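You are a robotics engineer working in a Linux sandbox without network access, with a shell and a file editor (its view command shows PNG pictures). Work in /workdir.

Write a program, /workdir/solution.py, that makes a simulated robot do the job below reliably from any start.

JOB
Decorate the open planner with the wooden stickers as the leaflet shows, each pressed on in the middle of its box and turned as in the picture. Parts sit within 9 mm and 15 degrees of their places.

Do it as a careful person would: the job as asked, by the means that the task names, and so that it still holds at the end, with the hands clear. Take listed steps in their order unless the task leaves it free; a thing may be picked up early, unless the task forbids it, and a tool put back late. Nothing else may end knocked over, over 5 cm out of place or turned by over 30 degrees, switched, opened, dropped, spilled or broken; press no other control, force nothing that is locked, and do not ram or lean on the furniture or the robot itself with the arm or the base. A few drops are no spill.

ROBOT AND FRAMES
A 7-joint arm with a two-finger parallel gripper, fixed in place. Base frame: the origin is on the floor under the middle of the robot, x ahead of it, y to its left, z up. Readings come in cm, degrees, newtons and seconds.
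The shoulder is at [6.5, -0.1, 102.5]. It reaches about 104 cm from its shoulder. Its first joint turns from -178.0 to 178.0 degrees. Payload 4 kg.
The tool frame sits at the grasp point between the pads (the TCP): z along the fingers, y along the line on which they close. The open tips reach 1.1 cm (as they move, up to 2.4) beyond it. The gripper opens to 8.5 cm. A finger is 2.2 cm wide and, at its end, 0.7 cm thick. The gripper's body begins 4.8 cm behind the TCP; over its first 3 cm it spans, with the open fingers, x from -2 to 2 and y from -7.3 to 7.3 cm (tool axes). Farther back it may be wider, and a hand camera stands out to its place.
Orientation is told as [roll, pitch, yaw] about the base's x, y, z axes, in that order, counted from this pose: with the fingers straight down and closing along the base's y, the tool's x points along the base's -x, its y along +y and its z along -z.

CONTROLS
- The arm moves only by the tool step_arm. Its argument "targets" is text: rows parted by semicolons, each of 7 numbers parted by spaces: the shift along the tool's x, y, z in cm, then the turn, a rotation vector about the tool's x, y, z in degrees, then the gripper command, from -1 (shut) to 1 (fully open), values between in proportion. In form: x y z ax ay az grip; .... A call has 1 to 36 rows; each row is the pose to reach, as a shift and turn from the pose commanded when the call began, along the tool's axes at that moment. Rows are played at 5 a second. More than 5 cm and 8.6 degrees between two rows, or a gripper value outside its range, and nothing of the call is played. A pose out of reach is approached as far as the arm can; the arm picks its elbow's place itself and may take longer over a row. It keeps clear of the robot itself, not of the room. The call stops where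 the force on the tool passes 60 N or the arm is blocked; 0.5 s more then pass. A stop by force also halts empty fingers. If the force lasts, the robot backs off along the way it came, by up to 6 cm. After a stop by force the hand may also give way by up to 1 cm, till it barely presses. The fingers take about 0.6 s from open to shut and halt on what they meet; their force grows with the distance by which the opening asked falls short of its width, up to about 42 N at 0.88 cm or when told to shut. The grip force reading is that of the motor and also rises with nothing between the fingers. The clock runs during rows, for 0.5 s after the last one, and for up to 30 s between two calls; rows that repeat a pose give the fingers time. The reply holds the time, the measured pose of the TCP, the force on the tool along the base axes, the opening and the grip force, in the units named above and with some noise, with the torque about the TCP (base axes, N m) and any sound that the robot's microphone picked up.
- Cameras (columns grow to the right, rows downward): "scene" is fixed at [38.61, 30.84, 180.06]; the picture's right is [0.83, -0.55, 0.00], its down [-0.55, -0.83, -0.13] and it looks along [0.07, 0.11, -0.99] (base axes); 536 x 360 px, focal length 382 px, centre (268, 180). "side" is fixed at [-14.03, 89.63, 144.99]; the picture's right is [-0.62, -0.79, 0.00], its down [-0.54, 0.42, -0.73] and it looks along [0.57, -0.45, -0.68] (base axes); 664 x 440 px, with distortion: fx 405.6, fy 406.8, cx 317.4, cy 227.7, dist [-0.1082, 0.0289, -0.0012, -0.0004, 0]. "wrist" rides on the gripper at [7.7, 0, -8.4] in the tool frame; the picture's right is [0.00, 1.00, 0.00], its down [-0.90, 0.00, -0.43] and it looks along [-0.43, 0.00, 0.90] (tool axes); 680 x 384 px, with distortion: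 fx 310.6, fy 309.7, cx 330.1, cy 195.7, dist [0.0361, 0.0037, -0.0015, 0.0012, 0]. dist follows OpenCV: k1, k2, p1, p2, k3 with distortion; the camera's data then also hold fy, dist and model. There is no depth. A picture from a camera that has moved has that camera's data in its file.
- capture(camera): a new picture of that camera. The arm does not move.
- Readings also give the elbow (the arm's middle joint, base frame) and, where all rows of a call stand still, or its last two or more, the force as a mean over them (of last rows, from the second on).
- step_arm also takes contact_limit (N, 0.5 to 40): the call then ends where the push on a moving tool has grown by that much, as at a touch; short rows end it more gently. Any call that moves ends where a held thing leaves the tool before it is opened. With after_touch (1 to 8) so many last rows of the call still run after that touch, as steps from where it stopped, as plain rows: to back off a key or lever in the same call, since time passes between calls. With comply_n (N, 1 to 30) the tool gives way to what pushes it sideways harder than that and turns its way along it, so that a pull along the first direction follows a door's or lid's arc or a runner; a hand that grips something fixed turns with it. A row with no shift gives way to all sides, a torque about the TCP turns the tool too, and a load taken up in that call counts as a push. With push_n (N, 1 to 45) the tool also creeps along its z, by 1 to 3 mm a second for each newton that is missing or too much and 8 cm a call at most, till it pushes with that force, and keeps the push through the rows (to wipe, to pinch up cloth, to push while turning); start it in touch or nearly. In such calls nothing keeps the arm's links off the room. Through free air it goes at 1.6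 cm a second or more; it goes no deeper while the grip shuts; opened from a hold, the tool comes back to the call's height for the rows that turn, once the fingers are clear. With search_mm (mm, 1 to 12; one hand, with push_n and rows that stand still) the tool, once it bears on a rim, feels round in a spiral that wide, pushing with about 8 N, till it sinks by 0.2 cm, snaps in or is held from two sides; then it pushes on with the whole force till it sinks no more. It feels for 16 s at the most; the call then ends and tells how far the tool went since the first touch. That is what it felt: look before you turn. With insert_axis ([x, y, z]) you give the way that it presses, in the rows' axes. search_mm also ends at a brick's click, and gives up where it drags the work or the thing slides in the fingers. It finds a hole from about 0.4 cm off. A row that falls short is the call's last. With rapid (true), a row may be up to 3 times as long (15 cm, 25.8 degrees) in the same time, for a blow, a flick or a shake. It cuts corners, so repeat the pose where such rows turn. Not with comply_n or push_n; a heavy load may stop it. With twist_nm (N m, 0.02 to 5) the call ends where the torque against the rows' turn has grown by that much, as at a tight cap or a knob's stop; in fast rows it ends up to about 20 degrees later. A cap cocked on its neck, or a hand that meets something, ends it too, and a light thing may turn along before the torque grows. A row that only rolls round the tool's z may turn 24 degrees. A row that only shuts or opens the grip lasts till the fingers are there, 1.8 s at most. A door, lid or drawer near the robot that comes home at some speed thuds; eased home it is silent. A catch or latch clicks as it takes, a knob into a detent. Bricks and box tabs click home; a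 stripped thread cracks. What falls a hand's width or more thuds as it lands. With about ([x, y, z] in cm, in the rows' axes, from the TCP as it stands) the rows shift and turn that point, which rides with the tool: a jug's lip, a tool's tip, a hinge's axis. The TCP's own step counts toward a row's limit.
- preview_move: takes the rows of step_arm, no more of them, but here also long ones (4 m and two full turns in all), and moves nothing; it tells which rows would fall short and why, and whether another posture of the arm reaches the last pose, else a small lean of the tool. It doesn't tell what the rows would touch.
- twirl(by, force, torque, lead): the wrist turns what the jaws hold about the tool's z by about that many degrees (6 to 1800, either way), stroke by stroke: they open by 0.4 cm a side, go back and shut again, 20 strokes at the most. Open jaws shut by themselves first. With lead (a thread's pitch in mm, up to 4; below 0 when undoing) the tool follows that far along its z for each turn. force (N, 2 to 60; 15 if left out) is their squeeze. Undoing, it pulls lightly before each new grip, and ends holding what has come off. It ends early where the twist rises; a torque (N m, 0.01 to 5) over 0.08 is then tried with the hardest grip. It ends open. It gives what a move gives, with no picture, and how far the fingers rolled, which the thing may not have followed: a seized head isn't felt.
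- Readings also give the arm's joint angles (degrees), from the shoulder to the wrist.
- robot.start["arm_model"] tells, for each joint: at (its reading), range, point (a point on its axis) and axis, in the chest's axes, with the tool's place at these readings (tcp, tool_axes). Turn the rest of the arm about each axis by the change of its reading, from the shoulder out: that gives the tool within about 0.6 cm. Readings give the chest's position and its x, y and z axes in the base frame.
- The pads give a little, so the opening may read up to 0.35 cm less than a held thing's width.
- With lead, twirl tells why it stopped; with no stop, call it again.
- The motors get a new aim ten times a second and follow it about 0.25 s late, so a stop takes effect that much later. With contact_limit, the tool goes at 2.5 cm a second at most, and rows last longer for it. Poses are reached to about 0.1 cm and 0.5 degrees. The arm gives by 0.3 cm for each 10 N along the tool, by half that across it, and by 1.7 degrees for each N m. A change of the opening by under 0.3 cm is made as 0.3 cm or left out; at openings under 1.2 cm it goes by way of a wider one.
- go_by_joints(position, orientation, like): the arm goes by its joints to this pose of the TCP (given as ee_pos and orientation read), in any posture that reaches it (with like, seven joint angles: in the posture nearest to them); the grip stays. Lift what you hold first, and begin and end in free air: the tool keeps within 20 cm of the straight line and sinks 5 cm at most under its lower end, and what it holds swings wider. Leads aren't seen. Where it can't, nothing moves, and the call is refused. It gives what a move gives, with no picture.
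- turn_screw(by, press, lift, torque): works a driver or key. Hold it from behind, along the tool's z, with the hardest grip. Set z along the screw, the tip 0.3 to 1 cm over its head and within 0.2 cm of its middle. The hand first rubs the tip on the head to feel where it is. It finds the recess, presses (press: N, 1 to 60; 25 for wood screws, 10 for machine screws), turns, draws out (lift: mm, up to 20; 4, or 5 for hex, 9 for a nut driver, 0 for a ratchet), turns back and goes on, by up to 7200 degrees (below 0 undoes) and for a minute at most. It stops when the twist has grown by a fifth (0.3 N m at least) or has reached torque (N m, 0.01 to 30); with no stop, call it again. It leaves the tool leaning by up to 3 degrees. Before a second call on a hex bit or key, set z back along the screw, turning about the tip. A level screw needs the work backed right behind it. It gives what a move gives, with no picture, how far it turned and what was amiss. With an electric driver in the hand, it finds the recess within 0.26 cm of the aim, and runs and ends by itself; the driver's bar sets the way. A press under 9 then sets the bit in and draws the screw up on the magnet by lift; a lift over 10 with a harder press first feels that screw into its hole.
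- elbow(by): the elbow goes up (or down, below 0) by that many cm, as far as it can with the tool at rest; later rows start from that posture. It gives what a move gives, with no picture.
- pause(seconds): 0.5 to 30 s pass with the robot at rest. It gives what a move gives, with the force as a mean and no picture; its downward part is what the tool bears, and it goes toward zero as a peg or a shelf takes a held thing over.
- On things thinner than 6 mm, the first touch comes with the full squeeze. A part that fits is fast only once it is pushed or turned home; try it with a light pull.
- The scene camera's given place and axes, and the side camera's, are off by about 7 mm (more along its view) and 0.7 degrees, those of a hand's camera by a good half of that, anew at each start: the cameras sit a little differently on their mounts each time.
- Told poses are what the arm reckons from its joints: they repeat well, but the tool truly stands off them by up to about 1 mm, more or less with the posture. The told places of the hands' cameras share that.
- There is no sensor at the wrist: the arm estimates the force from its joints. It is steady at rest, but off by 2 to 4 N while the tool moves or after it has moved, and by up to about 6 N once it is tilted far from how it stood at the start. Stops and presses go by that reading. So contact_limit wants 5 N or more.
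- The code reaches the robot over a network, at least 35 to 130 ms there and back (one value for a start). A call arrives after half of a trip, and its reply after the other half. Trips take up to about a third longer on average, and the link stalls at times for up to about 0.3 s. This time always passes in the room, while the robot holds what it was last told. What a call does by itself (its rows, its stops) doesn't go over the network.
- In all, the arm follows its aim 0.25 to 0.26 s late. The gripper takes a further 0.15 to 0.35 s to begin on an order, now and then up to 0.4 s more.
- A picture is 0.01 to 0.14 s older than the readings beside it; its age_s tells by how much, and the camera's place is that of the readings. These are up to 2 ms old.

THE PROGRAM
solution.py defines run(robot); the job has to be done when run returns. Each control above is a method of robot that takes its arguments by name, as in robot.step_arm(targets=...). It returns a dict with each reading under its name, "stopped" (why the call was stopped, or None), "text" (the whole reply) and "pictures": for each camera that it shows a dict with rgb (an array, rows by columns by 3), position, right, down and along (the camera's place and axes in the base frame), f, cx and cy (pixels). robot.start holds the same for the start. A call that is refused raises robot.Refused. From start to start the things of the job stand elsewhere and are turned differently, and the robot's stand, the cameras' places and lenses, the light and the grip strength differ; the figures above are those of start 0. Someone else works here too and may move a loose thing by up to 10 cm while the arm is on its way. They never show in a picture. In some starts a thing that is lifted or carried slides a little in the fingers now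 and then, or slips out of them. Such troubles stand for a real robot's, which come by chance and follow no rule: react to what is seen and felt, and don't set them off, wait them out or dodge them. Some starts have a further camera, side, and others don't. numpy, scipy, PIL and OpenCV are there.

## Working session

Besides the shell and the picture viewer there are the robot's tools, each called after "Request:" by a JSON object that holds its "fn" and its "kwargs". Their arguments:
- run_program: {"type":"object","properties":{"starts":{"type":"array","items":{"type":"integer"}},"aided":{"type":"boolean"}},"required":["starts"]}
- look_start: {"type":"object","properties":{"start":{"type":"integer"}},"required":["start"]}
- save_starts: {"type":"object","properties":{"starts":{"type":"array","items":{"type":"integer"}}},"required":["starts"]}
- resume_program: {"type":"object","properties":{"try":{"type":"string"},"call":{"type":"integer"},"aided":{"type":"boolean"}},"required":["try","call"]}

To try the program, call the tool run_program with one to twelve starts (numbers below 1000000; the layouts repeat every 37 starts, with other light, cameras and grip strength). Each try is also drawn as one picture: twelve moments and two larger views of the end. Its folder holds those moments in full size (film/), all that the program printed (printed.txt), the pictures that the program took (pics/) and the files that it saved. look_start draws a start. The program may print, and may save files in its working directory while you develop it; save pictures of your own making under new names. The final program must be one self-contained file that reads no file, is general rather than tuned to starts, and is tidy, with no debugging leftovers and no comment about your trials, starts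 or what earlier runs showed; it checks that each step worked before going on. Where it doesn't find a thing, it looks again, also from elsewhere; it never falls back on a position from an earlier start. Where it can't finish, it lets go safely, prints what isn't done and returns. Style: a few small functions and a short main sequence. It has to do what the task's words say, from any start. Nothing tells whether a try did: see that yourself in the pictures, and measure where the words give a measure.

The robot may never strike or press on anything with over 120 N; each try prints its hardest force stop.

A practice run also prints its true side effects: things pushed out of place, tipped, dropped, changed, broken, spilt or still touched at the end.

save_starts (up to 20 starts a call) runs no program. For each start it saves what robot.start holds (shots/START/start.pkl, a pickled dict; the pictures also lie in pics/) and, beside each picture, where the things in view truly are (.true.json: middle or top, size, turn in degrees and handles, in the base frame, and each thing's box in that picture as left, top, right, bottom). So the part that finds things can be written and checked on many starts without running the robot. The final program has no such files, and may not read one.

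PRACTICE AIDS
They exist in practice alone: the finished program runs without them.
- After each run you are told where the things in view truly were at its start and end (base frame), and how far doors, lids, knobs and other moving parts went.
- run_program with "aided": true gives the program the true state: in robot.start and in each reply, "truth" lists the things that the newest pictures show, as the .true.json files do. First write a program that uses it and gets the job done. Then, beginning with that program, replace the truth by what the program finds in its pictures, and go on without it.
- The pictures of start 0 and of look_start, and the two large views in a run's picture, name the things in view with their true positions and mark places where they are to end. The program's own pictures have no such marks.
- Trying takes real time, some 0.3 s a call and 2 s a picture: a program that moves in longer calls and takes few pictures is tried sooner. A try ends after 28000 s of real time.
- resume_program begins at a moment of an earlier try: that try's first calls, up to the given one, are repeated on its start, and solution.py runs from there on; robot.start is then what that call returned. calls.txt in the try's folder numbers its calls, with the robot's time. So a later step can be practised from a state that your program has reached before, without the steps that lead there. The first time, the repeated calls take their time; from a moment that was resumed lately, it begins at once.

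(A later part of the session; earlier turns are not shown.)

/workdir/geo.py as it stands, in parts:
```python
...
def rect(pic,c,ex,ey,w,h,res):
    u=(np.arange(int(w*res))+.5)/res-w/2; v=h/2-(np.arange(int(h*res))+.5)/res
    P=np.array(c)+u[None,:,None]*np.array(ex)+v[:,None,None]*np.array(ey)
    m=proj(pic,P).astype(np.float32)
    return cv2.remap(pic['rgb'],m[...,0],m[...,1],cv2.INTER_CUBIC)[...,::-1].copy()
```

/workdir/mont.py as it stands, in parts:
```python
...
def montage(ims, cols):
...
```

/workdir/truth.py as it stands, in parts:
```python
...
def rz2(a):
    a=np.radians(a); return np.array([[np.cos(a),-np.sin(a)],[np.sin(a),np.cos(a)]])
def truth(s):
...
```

View /workdir/v/a.png

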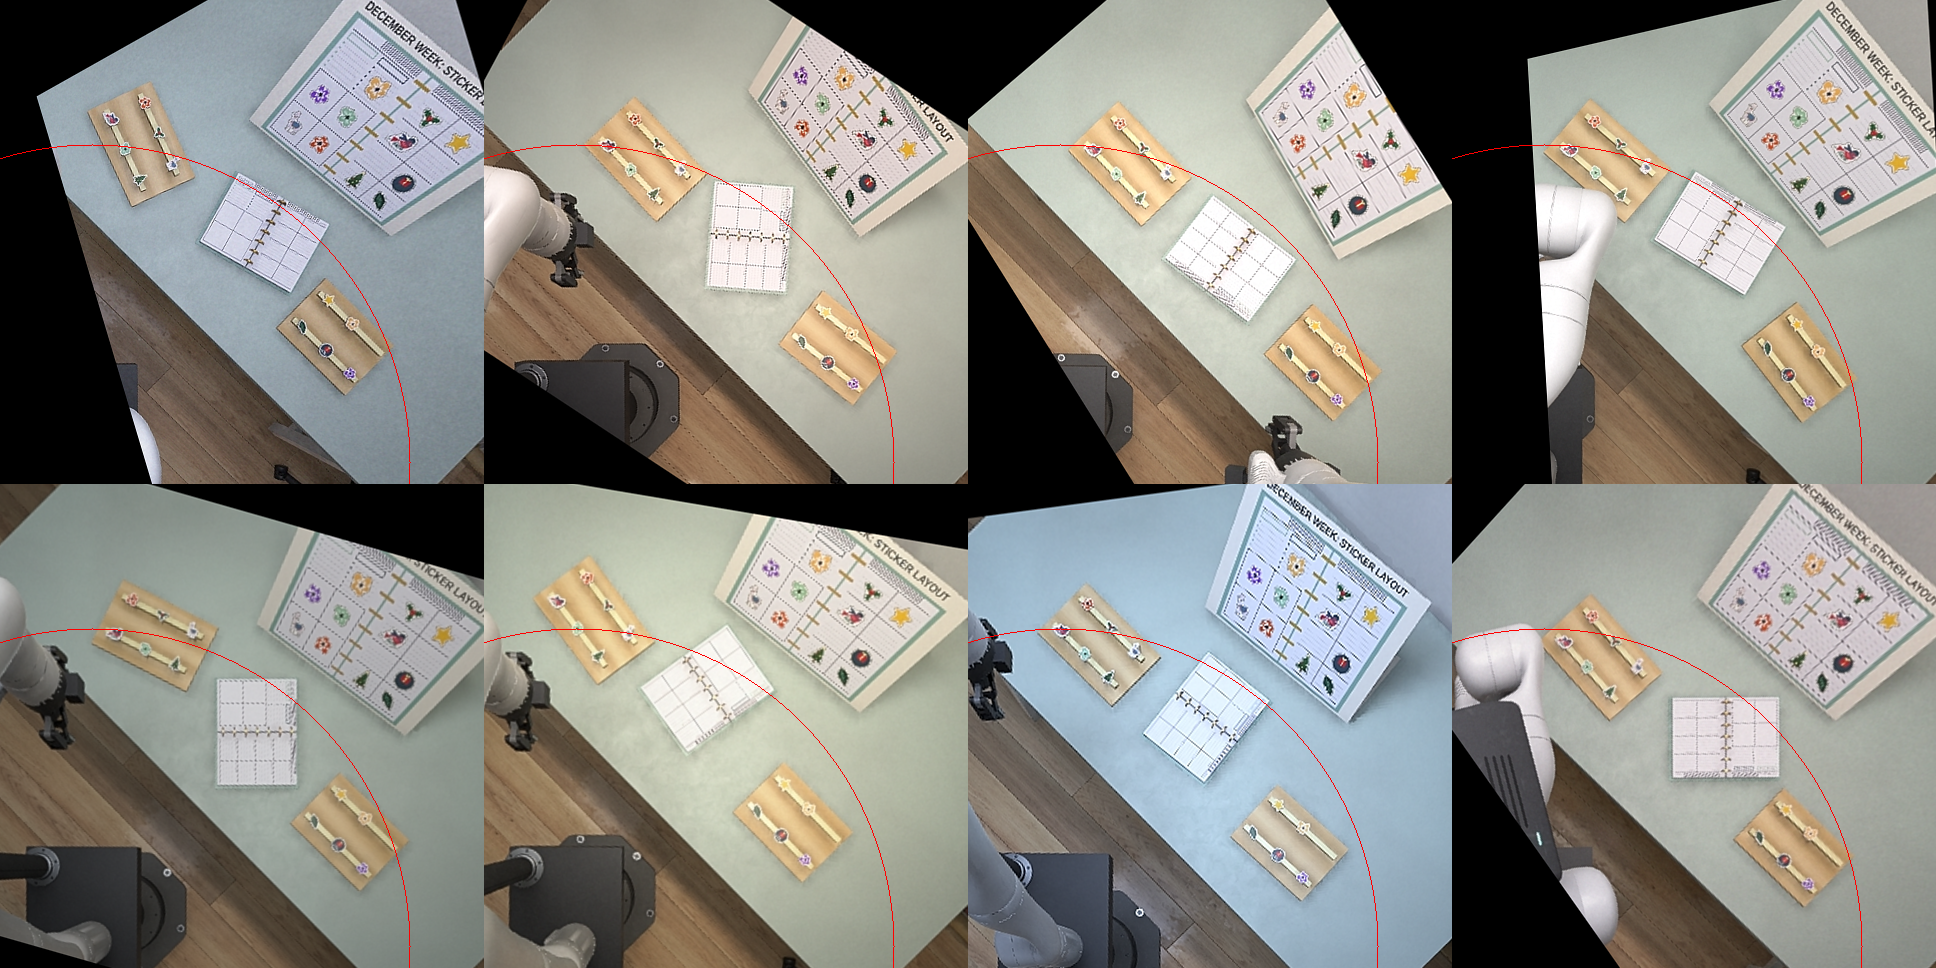

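```bash
cd /workdir && ls && cat base.py && cat aided1.py && cat geo.py truth.py mont.py && ls runs
```

```text
aided1.py
base.py
geo.py
lib0.py
mont.py
pics
runs
shots
solution.py
start0
truth.py
v
import numpy as np, cv2, pickle
from scipy.spatial.transform import Rotation as Ro
DOWN=np.diag([-1.,1,-1]); SH=np.array([6,0,102.5])
def rz(a): return Ro.from_euler('z',a,degrees=True).as_matrix()
def att(yaw,lean): return Ro.from_rotvec([lean[1],-lean[0],0],degrees=True).as_matrix()@rz(yaw)@DOWN
def G(w): return float(np.clip(2*w/8.5-1,-1,1))
def az(p): return np.degrees(np.arctan2(p[1]-SH[1],p[0]-SH[0]))
def wrap(a): return (a+180)%360-180
def tip(w): return 2.39-5.6+np.sqrt(5.6**2-(w/2-0.6)**2)
def reach(p,R): return np.linalg.norm(p-30.95*R[:,2]-SH)
class Arm:
    def __init__(s,robot):
        s.r=robot; s.last=robot.start; s.grip=1; s.log=[]; s.yaw=0; s.sync(); s.truth={}; s.note(robot.start)
    def note(s,rep):
        for t in (rep.get('truth') or []): s.truth[t['name']]=t
    def sync(s):
        s.p=np.array(s.last['ee_pos'],float); s.R=Ro.from_euler('xyz',s.last['orientation'],degrees=True).as_matrix()@DOWN
        z=s.R[:,2]; h=np.hypot(*z[:2]); s.lean=z[:2]/max(h,1e-9)*np.degrees(np.arctan2(h,-z[2]))
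        M=att(0,s.lean).T@s.R; s.yaw+=wrap(-np.degrees(np.arctan2(M[1,0],M[0,0]))-s.yaw)
    def rows(s,poses,**kw):
        txt='; '.join(' '.join(f'{v:.3f}' for v in [*(s.R.T@(p-s.p)),*Ro.from_matrix(s.R.T@att(y,l)).as_rotvec(degrees=True),g]) for p,y,l,g in poses)
        s.last=s.r.step_arm(targets=txt,**kw); s.note(s.last)
        s.p,s.yaw,s.lean,s.grip=poses[-1]; s.R=att(s.yaw,s.lean)
        if s.last['stopped']:
            if 'as much as was asked' not in s.last['stopped']: print('STOP',s.last['stopped'],s.last['ee_pos'],s.last['t'])
            s.yaw=az(s.last['ee_pos'])-180; s.sync()
        elif 'push_n' in kw: s.sync()
        elif np.linalg.norm(s.p-s.last['ee_pos'])>0.4 and s.grip>-1: print('OFF',s.p,s.last['ee_pos'],s.last['joint angles'])
        return s.last
    def move(s,p,yaw=None,lean=None,grip=None,step=4.0,**kw):
        p=np.array(p,float); g=s.grip if grip is None else grip
        lean=s.lean if lean is None else np.array(lean,float)
        yaw=s.yaw if yaw is None else az(p)-180+wrap(yaw-az(p)+180)
        n=int(max(1,np.ceil(np.linalg.norm(p-s.p)/step),np.ceil(np.hypot(yaw-s.yaw,np.linalg.norm(lean-s.lean))/8)))
        poses=[(s.p+(p-s.p)*k/n,s.yaw+(yaw-s.yaw)*k/n,s.lean+(lean-s.lean)*k/n,g) for k in range(1,n+1)]
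        for k in range(0,n,20):
            s.rows(poses[k:k+20],**kw)
            if s.last['stopped']: break
        return s.last
    def hold(s,g,n=3,**kw): return s.rows([(s.p,s.yaw,s.lean,g)]*n,**kw)
    def snap(s,tag,cam='wrist'):
        rep=s.r.capture(camera=cam); s.note(rep)
        s.log.append(dict(tag=tag,pic=rep['pictures'][cam],ee=s.last['ee_pos'],ori=s.last['orientation'],truth=dict(s.truth),seen=[t['name'] for t in rep['truth']],opening=s.last['opening']))
        return rep
    def look(s,target,yaw,lean,dist,tag):
        R=att(yaw,lean); c=np.array(target)-R@[-0.43,0,0.903]*dist
        s.move(c-R@[7.7,0,-8.47],yaw,lean); s.snap(tag)
def lean_for(p,yaw,wx=9):
    best=None
    for ty in np.arange(-30,30.1,1):
        for tx in np.arange(-16,16.1,1):
            c=ty*ty+wx*tx*tx
            if best and c>=best[0]: continue
            l=(rz(yaw)@[ty,tx,0])[:2]; R=att(yaw,l)
            if reach(p+[0,0,3]-2.3*R[:,2],R)<72.6: best=(c,l)
    return best[1]
TG={'amber flower':(-3.8,4.3),'lilac flower':(-8.9,-0.5),'mint flower':(-3.95,-0.5),'llama':(-8.9,-5.7),'orange flower':(-3.95,-5.7),'holly':(3.95,5.3),'star':(8.9,5.3),'robin':(3.95,1.3),'wrap presents':(8.9,-2.7),'fir tree':(3.95,-6.5),'leaf':(8.9,-6.5)}
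ORDER=['wrap presents','leaf','lilac flower','star','amber flower','fir tree','mint flower','robin','llama','holly','orange flower']
def run(robot):
    a=Arm(robot)
    try: job(a)
    finally: pickle.dump(a.log,open('log.pkl','wb'))
import numpy as np, cv2, pickle
from scipy.spatial.transform import Rotation as Ro
DOWN=np.diag([-1.,1,-1]); SH=np.array([6,0,102.5])
def rz(a): return Ro.from_euler('z',a,degrees=True).as_matrix()
def att(yaw,lean): return Ro.from_rotvec([lean[1],-lean[0],0],degrees=True).as_matrix()@rz(yaw)@DOWN
def G(w): return float(np.clip(2*w/8.5-1,-1,1))
def az(p): return np.degrees(np.arctan2(p[1]-SH[1],p[0]-SH[0]))
def wrap(a): return (a+180)%360-180
def tip(w): return np.interp(w,[0,2.5,3.5,4.5,6,8.5],[2.35,2.34,2.27,2.14,1.83,1.05])
def reach(p,R): return np.linalg.norm(p-30.95*R[:,2]-SH)
class Arm:
    def __init__(s,robot):
        s.r=robot; s.last=robot.start; s.grip=1; s.log=[]; s.yaw=0; s.sync(); s.truth={}; s.note(robot.start)
    def note(s,rep):
        for t in (rep.get('truth') or []): s.truth[t['name']]=t
    def sync(s):
        s.p=np.array(s.last['ee_pos'],float); s.R=Ro.from_euler('xyz',s.last['orientation'],degrees=True).as_matrix()@DOWN
        z=s.R[:,2]; h=np.hypot(*z[:2]); s.lean=z[:2]/max(h,1e-9)*np.degrees(np.arctan2(h,-z[2]))
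        M=att(0,s.lean).T@s.R; s.yaw+=wrap(-np.degrees(np.arctan2(M[1,0],M[0,0]))-s.yaw)
    def rows(s,poses,**kw):
        txt='; '.join(' '.join(f'{v:.3f}' for v in [*(s.R.T@(p-s.p)),*Ro.from_matrix(s.R.T@att(y,l)).as_rotvec(degrees=True),g]) for p,y,l,g in poses)
        s.last=s.r.step_arm(targets=txt,**kw)
        s.p,s.yaw,s.lean,s.grip=poses[-1]; s.R=att(s.yaw,s.lean)
        if s.last['stopped']:
            if 'as much as was asked' not in s.last['stopped']: print('STOP',s.last['stopped'],s.last['ee_pos'],s.last['t'])
            s.yaw=az(s.last['ee_pos'])-180; s.sync()
        elif 'push_n' in kw: s.sync()
        elif np.linalg.norm(s.p-s.last['ee_pos'])>0.4 and s.grip>-1: print('OFF',s.p,s.last['ee_pos'],s.last['joint angles'])
        return s.last
    def move(s,p,yaw=None,lean=None,grip=None,step=4.0,**kw):
        p=np.array(p,float); g=s.grip if grip is None else grip
        lean=s.lean if lean is None else np.array(lean,float)
        yaw=s.yaw if yaw is None else az(p)-180+wrap(yaw-az(p)+180)
        n=int(max(1,np.ceil(np.linalg.norm(p-s.p)/step),np.ceil(np.hypot(yaw-s.yaw,np.linalg.norm(lean-s.lean))/8)))
        poses=[(s.p+(p-s.p)*k/n,s.yaw+(yaw-s.yaw)*k/n,s.lean+(lean-s.lean)*k/n,g) for k in range(1,n+1)]
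        for k in range(0,n,20):
            s.rows(poses[k:k+20],**kw)
            if s.last['stopped']: break
        return s.last
    def hold(s,g,n=3,**kw): return s.rows([(s.p,s.yaw,s.lean,g)]*n,**kw)
    def snap(s,tag,cam='wrist'):
        rep=s.r.capture(camera=cam); s.note(rep)
        s.log.append(dict(tag=tag,pic=rep['pictures'][cam],ee=s.last['ee_pos'],ori=s.last['orientation'],truth=dict(s.truth),seen=[t['name'] for t in rep['truth']],opening=s.last['opening']))
        return rep
    def look(s,target,yaw,lean,dist,tag):
        R=att(yaw,lean); c=np.array(target)-R@[-0.43,0,0.903]*dist
        s.move(c-R@[7.7,0,-8.47],yaw,lean); s.snap(tag)
def lean_for(p,yaw,wx=9):
    best=None
    for ty in np.arange(-30,30.1,1):
        for tx in np.arange(-16,16.1,1):
            c=ty*ty+wx*tx*tx
            if best and c>=best[0]: continue
            l=(rz(yaw)@[ty,tx,0])[:2]; R=att(yaw,l)
            if reach(p+[0,0,3]-2.3*R[:,2],R)<72.6: best=(c,l)
    return best[1]
TG={'amber flower':(-3.8,4.3),'lilac flower':(-8.9,-0.5),'mint flower':(-3.95,-0.5),'llama':(-8.9,-5.7),'orange flower':(-3.95,-5.7),'holly':(3.95,5.3),'star':(8.9,5.3),'robin':(3.95,1.3),'wrap presents':(8.9,-2.7),'fir tree':(3.95,-6.5),'leaf':(8.9,-6.5)}
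ORDER=['wrap presents','leaf','lilac flower','star','amber flower','fir tree','mint flower','robin','llama','holly','orange flower']
def run(robot):
    a=Arm(robot)
    try: job(a)
    finally: pickle.dump(a.log,open('log.pkl','wb'))
def job(a):
    T=a.truth
    P=np.array(T['open planner']['centre']); py=T['open planner']['yaw']; b=az(P); e=rz(b)[:,0]
    a.move(SH+e*45+[0,0,5],b-90,[0,0]); a.move(SH+e*45+[0,0,10],b-180,e[:2]*55); a.snap('survey'); a.snap('scene','scene')
    L=T['sticker leaflet']; n=rz(L['yaw'])[:,1]; C=np.array(L['centre'])-n*3.3; up=n*np.cos(np.radians(65))+[0,0,np.sin(np.radians(65))]
    a.look(C-up*5,L['yaw']-90,n[:2]*65,36,'leaflet far')
    a.look(C+up*0,L['yaw']-90,n[:2]*65,25,'leaflet top')
    a.look(C-up*10,L['yaw']-90,n[:2]*65,25,'leaflet low')
    a.move([*(P-e*8)[:2],100],b-180,[0,0])
    for y,d,l in ((-180,30,25),(-90,26,10),(-270,26,10),(-180,20,0)):
        a.look(P,b+y,e[:2]*l,d,'planner')
    for k in ORDER:
        n=f'wooden {k} sticker'
        for attempt in range(3):
            t=T[n]; c=np.array(t['centre']); P=np.array(T['open planner']['centre']); py=T['open planner']['yaw']
            if t['tilt']>20: print(k,'TILTED',t); break
            q=P+rz(py)@[*TG[k],0]
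            off=-42 if k=='leaf' else 0
            off=min((off,off+180),key=lambda o:max(abs(wrap(t['yaw']+o-az(c)+180)),abs(wrap(py+o-az(q)+180))))
            y=t['yaw']+off; l=lean_for(c,y); R=att(y,l)
            a.move([*a.p[:2],max(a.p[2],82)])
            a.move(c+[0,0,2.5]-R[:,2]*4.5,y,l,G(4.6)); a.snap('hover '+k)
            t=T[n]
            if np.linalg.norm(np.array(t['centre'])-c)>0.3: print(k,'MOVED',c,t['centre']); continue
            foot=t['foot_top_z'][0]
            onrail=foot>75.7 and k!='leaf'
            low=abs(R[2,0])*1.1+abs(R[2,1])*1.5
            z=foot-0.12-0.5*low if onrail else foot+0.05+low
            pk=np.array([*c[:2],z])-R[:,2]*2.3
            a.move(pk-R[:,2]*1,step=2); a.move(pk,step=0.25,contact_limit=8)
            if a.last['stopped']: print(' touched at',a.last['ee_pos'],pk)
            r=a.hold(-1,4); w=r['opening']; ff=r['finger_force']
            r=a.move(a.p+[0,0,3],step=0.75)
            if r['stopped']: a.move(a.p+[0,0,3],grip=1); a.snap('lost '+k); print(k,'LOST lift',T[n]); continue
            y2=py+off; l2=(rz(y2-y)@[*l,0])[:2]; R2=att(y2,l2)
            if reach(q+[0,0,3]-2.3*R2[:,2],R2)>72.6: l2=lean_for(q,y2); R2=att(y2,l2)
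            r=a.move(q+[0,0,3.5]-R2[:,2]*2.3,y2,l2)
            if r['stopped']: a.move(a.p+[0,0,3],grip=1); a.snap('lost '+k); a.snap('lost','scene'); print(k,'LOST carry',T[n]); continue
            a.snap('held '+k); h=T[n]
            P2=np.array(T['open planner']['centre'])
            if np.linalg.norm(P2-P)>0.3: print('PLANNER MOVED',P,P2)
            py=T['open planner']['yaw']; q=P2+rz(py)@[*TG[k],0]
            d=q-h['centre']; d[2]=-2.3
            a.move(a.p+d,a.yaw+wrap(py-h['yaw']),step=2); r=a.move(a.p-[0,0,1.6],step=0.2,contact_limit=5)
            zt=r['ee_pos'][2]
            a.hold(G(w+1.2),3); a.move(a.p+[0,0,4],step=2); a.snap('placed '+k); s=T[n]
            l3=lean_for(q,a.yaw,1); R3=att(a.yaw,l3)
            a.move(np.array([*s['centre'][:2],76.2])-R3[:,2]*2.35,a.yaw,l3,-1,step=0.8)
            r=a.hold(-1,12,push_n=25); f=r['force']; zp=r['ee_pos'][2]
            a.move(a.p+[0,0,4],step=2); a.sync()
            print(k,'lean',np.round(l),np.round(l2),'w',w,ff,'held',np.round(np.array(h['centre'])-q,1)[:2],wrap(h['yaw']-py),h['tilt'],'zt',zt,'placed',np.round(np.array(s['centre'])-q,1),wrap(s['yaw']-py),s['tilt'],'press',f,zp,r['t'])
            break
    P=np.array(T['open planner']['centre'])
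    a.move(a.p+[0,0,8],grip=1); a.look(P,b-180,e[:2]*25,28,'final')
import numpy as np, cv2, pickle
from scipy.spatial.transform import Rotation as Ro
def proj(pic,P):
    M=np.array([pic['right'],pic['down'],pic['along']])
    q=(np.asarray(P,float)-pic['position'])@M.T
    x,y=q[...,0]/q[...,2],q[...,1]/q[...,2]
    k1,k2,p1,p2,k3=pic.get('dist',[0]*5)
    r=x*x+y*y; g=1+r*(k1+r*(k2+r*k3))
    return np.stack([pic['f']*(x*g+2*p1*x*y+p2*(r+2*x*x))+pic['cx'],pic.get('fy',pic['f'])*(y*g+p1*(r+2*y*y)+2*p2*x*y)+pic['cy']],-1)
def rect(pic,c,ex,ey,w,h,res):
    u=(np.arange(int(w*res))+.5)/res-w/2; v=h/2-(np.arange(int(h*res))+.5)/res
    P=np.array(c)+u[None,:,None]*np.array(ex)+v[:,None,None]*np.array(ey)
    m=proj(pic,P).astype(np.float32)
    return cv2.remap(pic['rgb'],m[...,0],m[...,1],cv2.INTER_CUBIC)[...,::-1].copy()
import json,glob,numpy as np
def rz2(a):
    a=np.radians(a); return np.array([[np.cos(a),-np.sin(a)],[np.sin(a),np.cos(a)]])
def truth(s):
    T={}
    for f in glob.glob(f'/workdir/shots/{s}/pics/*.true.json'):
        for t in json.load(open(f))['things']: T[t['name']]=t
    for b,n,o,dy in (('long sticker board','holly',[0,3.98],10),('short sticker board','amber flower',[0,4.2],10)):
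        if b not in T:
            t=T[f'wooden {n} sticker']; y=t['yaw']-dy
            T[b]=dict(centre=[*(t['centre'][:2]-rz2(y)@o),74.9],yaw=y,size=[24 if 'long' in b else 22,16,1.8])
    return T
import cv2, numpy as np, sys, os
def montage(ims, cols):
    h=max(i.shape[0] for i in ims); w=max(i.shape[1] for i in ims)
    rows=(len(ims)+cols-1)//cols
    out=np.zeros((rows*h,cols*w,3),np.uint8)
    for k,i in enumerate(ims):
        if i.ndim==2: i=cv2.cvtColor(i,cv2.COLOR_GRAY2BGR)
        out[k//cols*h:k//cols*h+i.shape[0],k%cols*w:k%cols*w+i.shape[1]]=i
    return out
003_start30
004_start30
005_start30
006_start18
006_start30
007_start1
007_start18
007_start2
007_start3
007_start30
007_start36
008_start1
009_start1
010_start1
010_start26
011_start1
011_start26
```

View /workdir/start0/pics/000_scene.png

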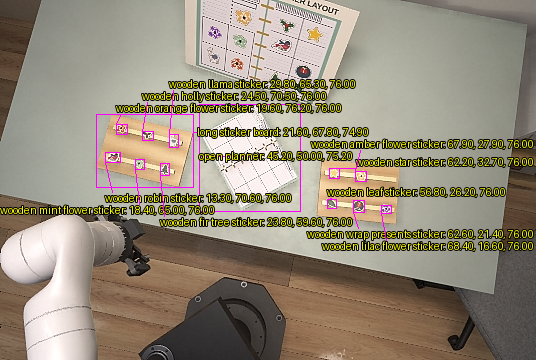

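View /workdir/start0/pics/000_side.png

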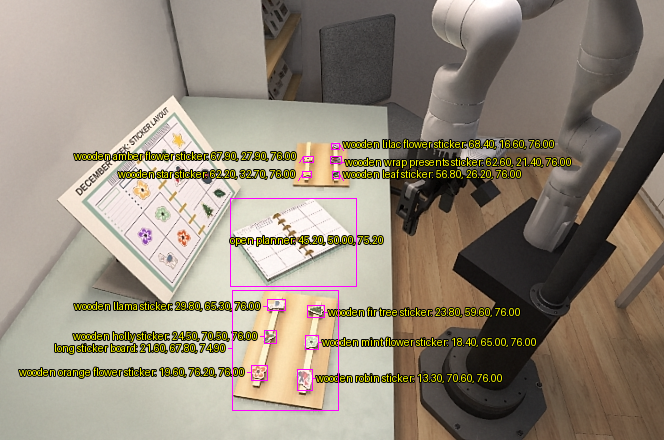

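View /workdir/start0/pics/000_wrist.png

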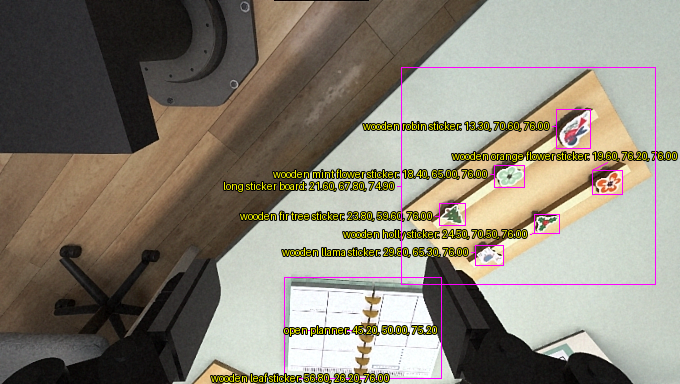

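```bash
cd /workdir && python3 -c "
import pickle,cv2,numpy as np
from mont import montage
L=pickle.load(open('runs/007_start1/log.pkl','rb'))
for i,l in enumerate(L): print(i,l['tag'],l['ee'],l['ori'],l['opening'])
ims=[l['pic']['rgb'][...,::-1] for l in L[:8]]
cv2.imwrite('v/a.png',montage([ims[i] for i in (0,2,3,4,5,6)],2))
print(L[0]['pic'].keys())
"; nproc; python3 -c "import cv2,scipy,numpy;print(cv2.__version__,scipy.__version__,numpy.__version__)"
```

```text
0 survey [35.18, 34.17, 112.54] [0.2, 55.0, -130.3] 8.53
1 scene [35.18, 34.17, 112.54] [0.2, 55.0, -130.3] 8.53
2 leaflet far [45.35, 46.94, 99.96] [0.0, 65.0, -143.9] 8.53
3 leaflet top [52.72, 52.33, 96.01] [0.1, 65.0, -143.8] 8.53
4 leaflet low [49.28, 49.85, 87.04] [-0.1, 65.1, -143.9] 8.53
5 planner [38.89, 38.7, 94.34] [0.2, 24.8, -130.4] 8.53
6 planner [37.41, 40.45, 91.35] [13.0, 7.6, -69.2] 8.53
7 planner [39.83, 34.03, 90.51] [-13.1, -7.5, 110.7] 8.53
8 planner [41.98, 39.22, 85.92] [-7.3, 2.8, -159.4] 8.53
9 hover wrap presents [40.86, 10.08, 80.1] [-2.2, -7.6, 105.1] 4.6
10 held wrap presents [50.22, 42.71, 81.13] [-0.1, 0.3, -152.9] 0.0
11 placed wrap presents [47.65, 57.26, 82.29] [0.2, 0.4, -113.7] 1.2
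12 hover leaf [49.04, 19.87, 82.88] [0.2, -0.2, 108.2] 4.64
13 held leaf [51.9, 39.37, 81.03] [-0.1, -0.1, 164.9] 1.8
14 placed leaf [51.73, 39.42, 81.74] [-0.1, 0.0, 164.9] 2.96
15 hover lilac flower [61.03, 10.76, 83.08] [-0.3, -0.1, 146.9] 4.64
16 held lilac flower [33.44, 36.62, 81.05] [-0.2, -0.1, -153.3] 2.36
17 placed lilac flower [33.28, 36.68, 81.57] [-0.2, -0.1, -153.3] 3.52
18 hover star [54.28, 26.73, 82.94] [0.4, 0.0, 138.0] 4.56
19 held star [46.41, 49.99, 80.87] [0.2, -0.4, -152.9] 2.72
20 placed star [46.44, 49.82, 81.6] [0.1, -0.4, -153.0] 4.0
21 hover amber flower [60.0, 22.16, 82.96] [-0.3, 0.2, 153.1] 4.64
22 held amber flower [35.73, 43.23, 81.07] [0.1, 0.3, -153.2] 2.88
23 placed amber flower [35.48, 43.3, 81.44] [0.1, 0.3, -153.1] 4.04
24 hover fir tree [17.89, 51.54, 83.06] [-0.2, 0.1, 143.9] 4.6
25 held fir tree [47.57, 37.08, 80.97] [0.0, 0.1, -153.3] 3.35
26 placed fir tree [47.46, 37.16, 81.56] [-0.2, -0.2, -152.0] 4.52
27 hover mint flower [12.05, 56.16, 83.02] [0.2, -0.2, 131.0] 4.64
28 held mint flower [37.76, 38.85, 81.05] [-0.2, -0.2, -153.0] 2.56
29 placed mint flower [37.87, 39.03, 81.6] [-0.1, -0.2, -153.2] 3.8
30 hover robin [6.01, 61.06, 82.93] [0.4, 0.1, 147.4] 4.64
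31 held robin [43.79, 44.12, 80.98] [0.1, -0.1, -152.9] 2.76
32 placed robin [43.88, 43.97, 81.58] [0.2, -0.1, -149.7] 4.04
33 hover llama [23.23, 57.86, 83.05] [0.0, 0.2, 137.0] 4.64
34 held llama [35.64, 32.01, 81.03] [0.1, -0.4, -152.8] 3.35
35 placed llama [35.72, 32.01, 81.51] [0.2, -0.2, -152.9] 4.52
36 hover holly [17.22, 62.27, 82.74] [0.3, 0.3, 149.9] 4.64
37 held holly [42.05, 47.58, 80.94] [0.1, 0.0, -153.0] 2.24
38 placed holly [42.16, 47.72, 81.62] [0.2, 0.0, -154.0] 3.4
39 hover orange flower [11.66, 67.35, 83.09] [0.1, -0.2, 135.0] 4.64
40 held orange flower [39.92, 34.25, 80.89] [-0.2, 0.2, -153.0] 2.56
41 placed orange flower [39.97, 34.12, 81.59] [-0.2, 0.2, -153.0] 3.76
42 final [38.96, 38.68, 92.23] [-0.1, 25.0, -130.2] 8.53
dict_keys(['position', 'right', 'down', 'along', 'f', 'cx', 'cy', 'fy', 'dist', 'model', 'age_s', 'rgb'])
2
4.12.0 1.16.1 2.3.5
```

View /workdir/v/a.png

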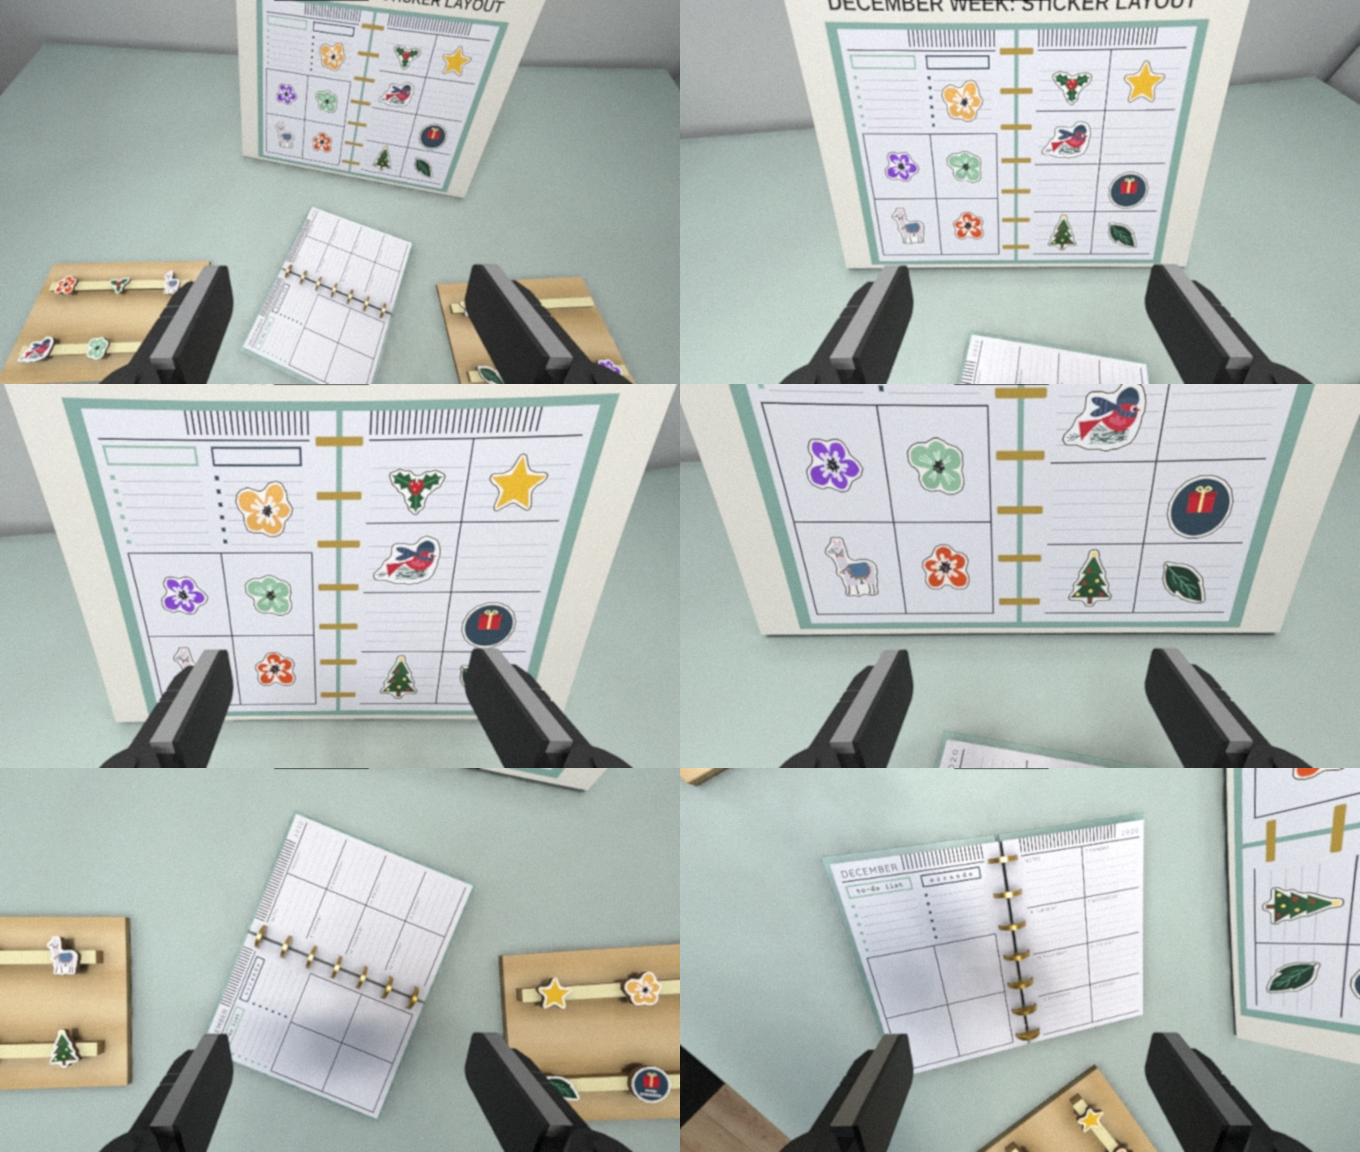

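```bash
cd /workdir && python3 -c "
import pickle,cv2,numpy as np
from geo import *
from truth import rz2
from mont import montage
st=pickle.load(open('shots/0/start.pkl','rb'))
print(st.keys())
am=st['arm_model']; print(am)
for s in range(0,37,4):
    st=pickle.load(open(f'shots/{s}/start.pkl','rb')); p=st['pictures']['scene']
    hit=np.array(p['position'])+np.array(p['along'])*(74-p['position'][2])/p['along'][2]
    from truth import truth
    print(s,st['ee_pos'],st['orientation'],st['chest position'],np.round(hit,0),truth(s)['open planner']['centre'],list(st['pictures']))
L=pickle.load(open('runs/004_start30/log.pkl','rb'))
for i,l in enumerate(L): print(i,l['tag'],l['ee'],l['ori'])
L=pickle.load(open('runs/007_start1/log.pkl','rb'))
l=L[8]; T=l['truth']['open planner']; print(T)
r=rz2(T['yaw'])
im=rect(l['pic'],[*T['centre'][:2],75.2],[*r[:,0],0],[*r[:,1],0],28,22,40)
cv2.imwrite('v/a.png',im)
"
```

```text
dict_keys(['stopped', 'text', 't', 'ee_pos', 'orientation', 'force', 'ft_torque', 'opening', 'finger_force', 'joint angles', 'elbow', 'chest position', 'chest axes', 'pictures', 'arm_model'])
{'at': [80.69, 20.85, 0.8, 88.84, -0.32, 70.3, 100.3], 'range': [[-175.0, 175.0], [-126.0, 126.0], [-175.0, 175.0], [2.0, 145.0], [-175.0, 175.0], [-117.0, 117.0], [-175.0, 175.0]], 'point': [[6.0, 0.0, -12.84], [6.53, -0.09, 0.0], [8.37, 7.2, 19.66], [8.95, 14.7, 39.32], [11.79, 34.13, 32.29], [13.53, 43.95, 28.73], [13.51, 43.95, 11.98]], 'axis': [[0.0, 0.0, 1.0], [-0.9868, 0.1617, 0.0], [-0.0575, -0.3512, -0.9345], [-0.9846, 0.1746, -0.005], [-0.1661, -0.9268, 0.3369], [-0.9843, 0.1765, 0.0003], [0.0003, -0.0003, 1.0]], 'slides': [False, False, False, False, False, False, False], 'tcp': [13.5, 43.96, -2.22], 'tool_axes': [[-1.0, -0.0023, 0.0003], [-0.0023, 1.0, 0.0003],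 [-0.0003, 0.0003, -1.0]]}
0 [13.5, 43.94, 100.25] [0.0, 0.0, 0.1] [-0.01, 0.0, 102.47] [46. 42. 74.] [45.2, 50.0, 75.2] ['scene', 'wrist', 'side']
4 [12.22, 44.33, 101.26] [0.0, 0.0, 0.0] [0.01, -0.0, 102.49] [21. 32. 74.] [33.7, 44.2, 75.2] ['scene', 'wrist', 'side']
8 [2.22, 43.89, 107.51] [0.0, 0.0, 0.0] [-0.01, -0.02, 102.47] [33. 38. 74.] [38.3, 52.5, 75.2] ['scene', 'wrist', 'side']
12 [7.73, 45.37, 103.54] [0.0, 0.0, 0.0] [0.0, -0.0, 102.49] [36. 34. 74.] [39.4, 42.5, 75.2] ['scene', 'wrist', 'side']
16 [-2.62, 37.54, 108.6] [0.0, 0.0, 0.0] [0.01, -0.0, 102.48] [35. 38. 74.] [38.5, 50.6, 75.2] ['scene', 'wrist', 'side']
20 [4.03, 37.41, 108.36] [0.0, 0.0, 0.1] [0.02, -0.02, 102.48] [25. 42. 74.] [25.6, 51.9, 75.2] ['scene', 'wrist', 'side']
24 [3.21, 45.86, 101.45] [0.0, 0.0, 0.0] [0.01, -0.01, 102.49] [29. 39. 74.] [35.1, 57.0, 75.2] ['scene', 'wrist', 'side']
28 [25.13, 38.54, 100.09] [0.1, 0.0, 0.0] [0.01, -0.01, 102.47] [43. 43. 74.] [43.7, 49.4, 75.2] ['scene', 'wrist', 'side']
32 [9.52, 42.98, 102.57] [0.1, 0.0, 0.0] [0.02, -0.0, 102.48] [41. 37. 74.] [43.3, 47.4, 75.2] ['scene', 'wrist', 'side']
36 [13.39, 43.99, 98.32] [0.0, 0.0, 0.0] [0.03, -0.01, 102.47] [46. 37. 74.] [47.0, 51.9, 75.2] ['scene', 'wrist', 'side']
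0 s [39.82, 36.93, 105.88] [0.0, 0.0, 0.0]
1 leaflet [49.89, 54.09, 110.0] [0.0, -14.8, 29.9]
2 leaflet [54.22, 56.51, 103.84] [0.1, -15.5, 29.8]
3 planner [41.96, 40.87, 90.27] [0.0, 25.6, -58.9]
4 planner [41.98, 40.85, 83.18] [0.0, 25.6, -58.9]
5 planner [37.46, 41.92, 90.3] [-0.3, 25.5, -149.1]
6 planner [37.46, 41.9, 83.15] [-0.2, 25.4, -149.0]
7 planner [38.65, 46.52, 90.24] [0.0, 25.5, 121.2]
8 planner [38.6, 46.54, 83.23] [0.0, 25.5, 120.9]
9 wooden robin sticker [5.14, 65.61, 84.02] [-0.1, -0.1, -46.9]
10 wooden mint flower sticker [9.61, 59.37, 83.98] [0.0, 0.3, -63.1]
11 wooden fir tree sticker [14.2, 53.36, 84.05] [0.1, 0.2, -50.1]
12 wooden orange flower sticker [12.22, 70.35, 84.01] [-0.2, 0.2, -58.8]
13 wooden holly sticker [16.31, 63.92, 84.03] [0.0, 0.2, -43.7]
14 wooden llama sticker [20.87, 58.17, 84.07] [0.1, 0.0, -56.8]
15 wooden leaf sticker [50.07, 19.39, 83.97] [0.1, 0.3, -41.0]
16 wooden wrap presents sticker [55.05, 13.77, 83.98] [-0.1, 0.1, -57.0]
17 wooden lilac flower sticker [60.12, 8.13, 83.99] [0.0, 0.2, -44.1]
18 wooden star sticker [56.33, 25.13, 84.01] [-0.1, 0.1, -53.0]
19 wooden amber flower sticker [61.31, 19.37, 83.97] [-0.1, 0.1, -38.1]
{'name': 'open planner', 'centre': [41.0, 41.1, 75.2], 'size': [25.1, 19.0, 2.4], 'yaw': 27.0, 'tilt': 0, 'foot_top_z': [74.0, 76.4]}
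```

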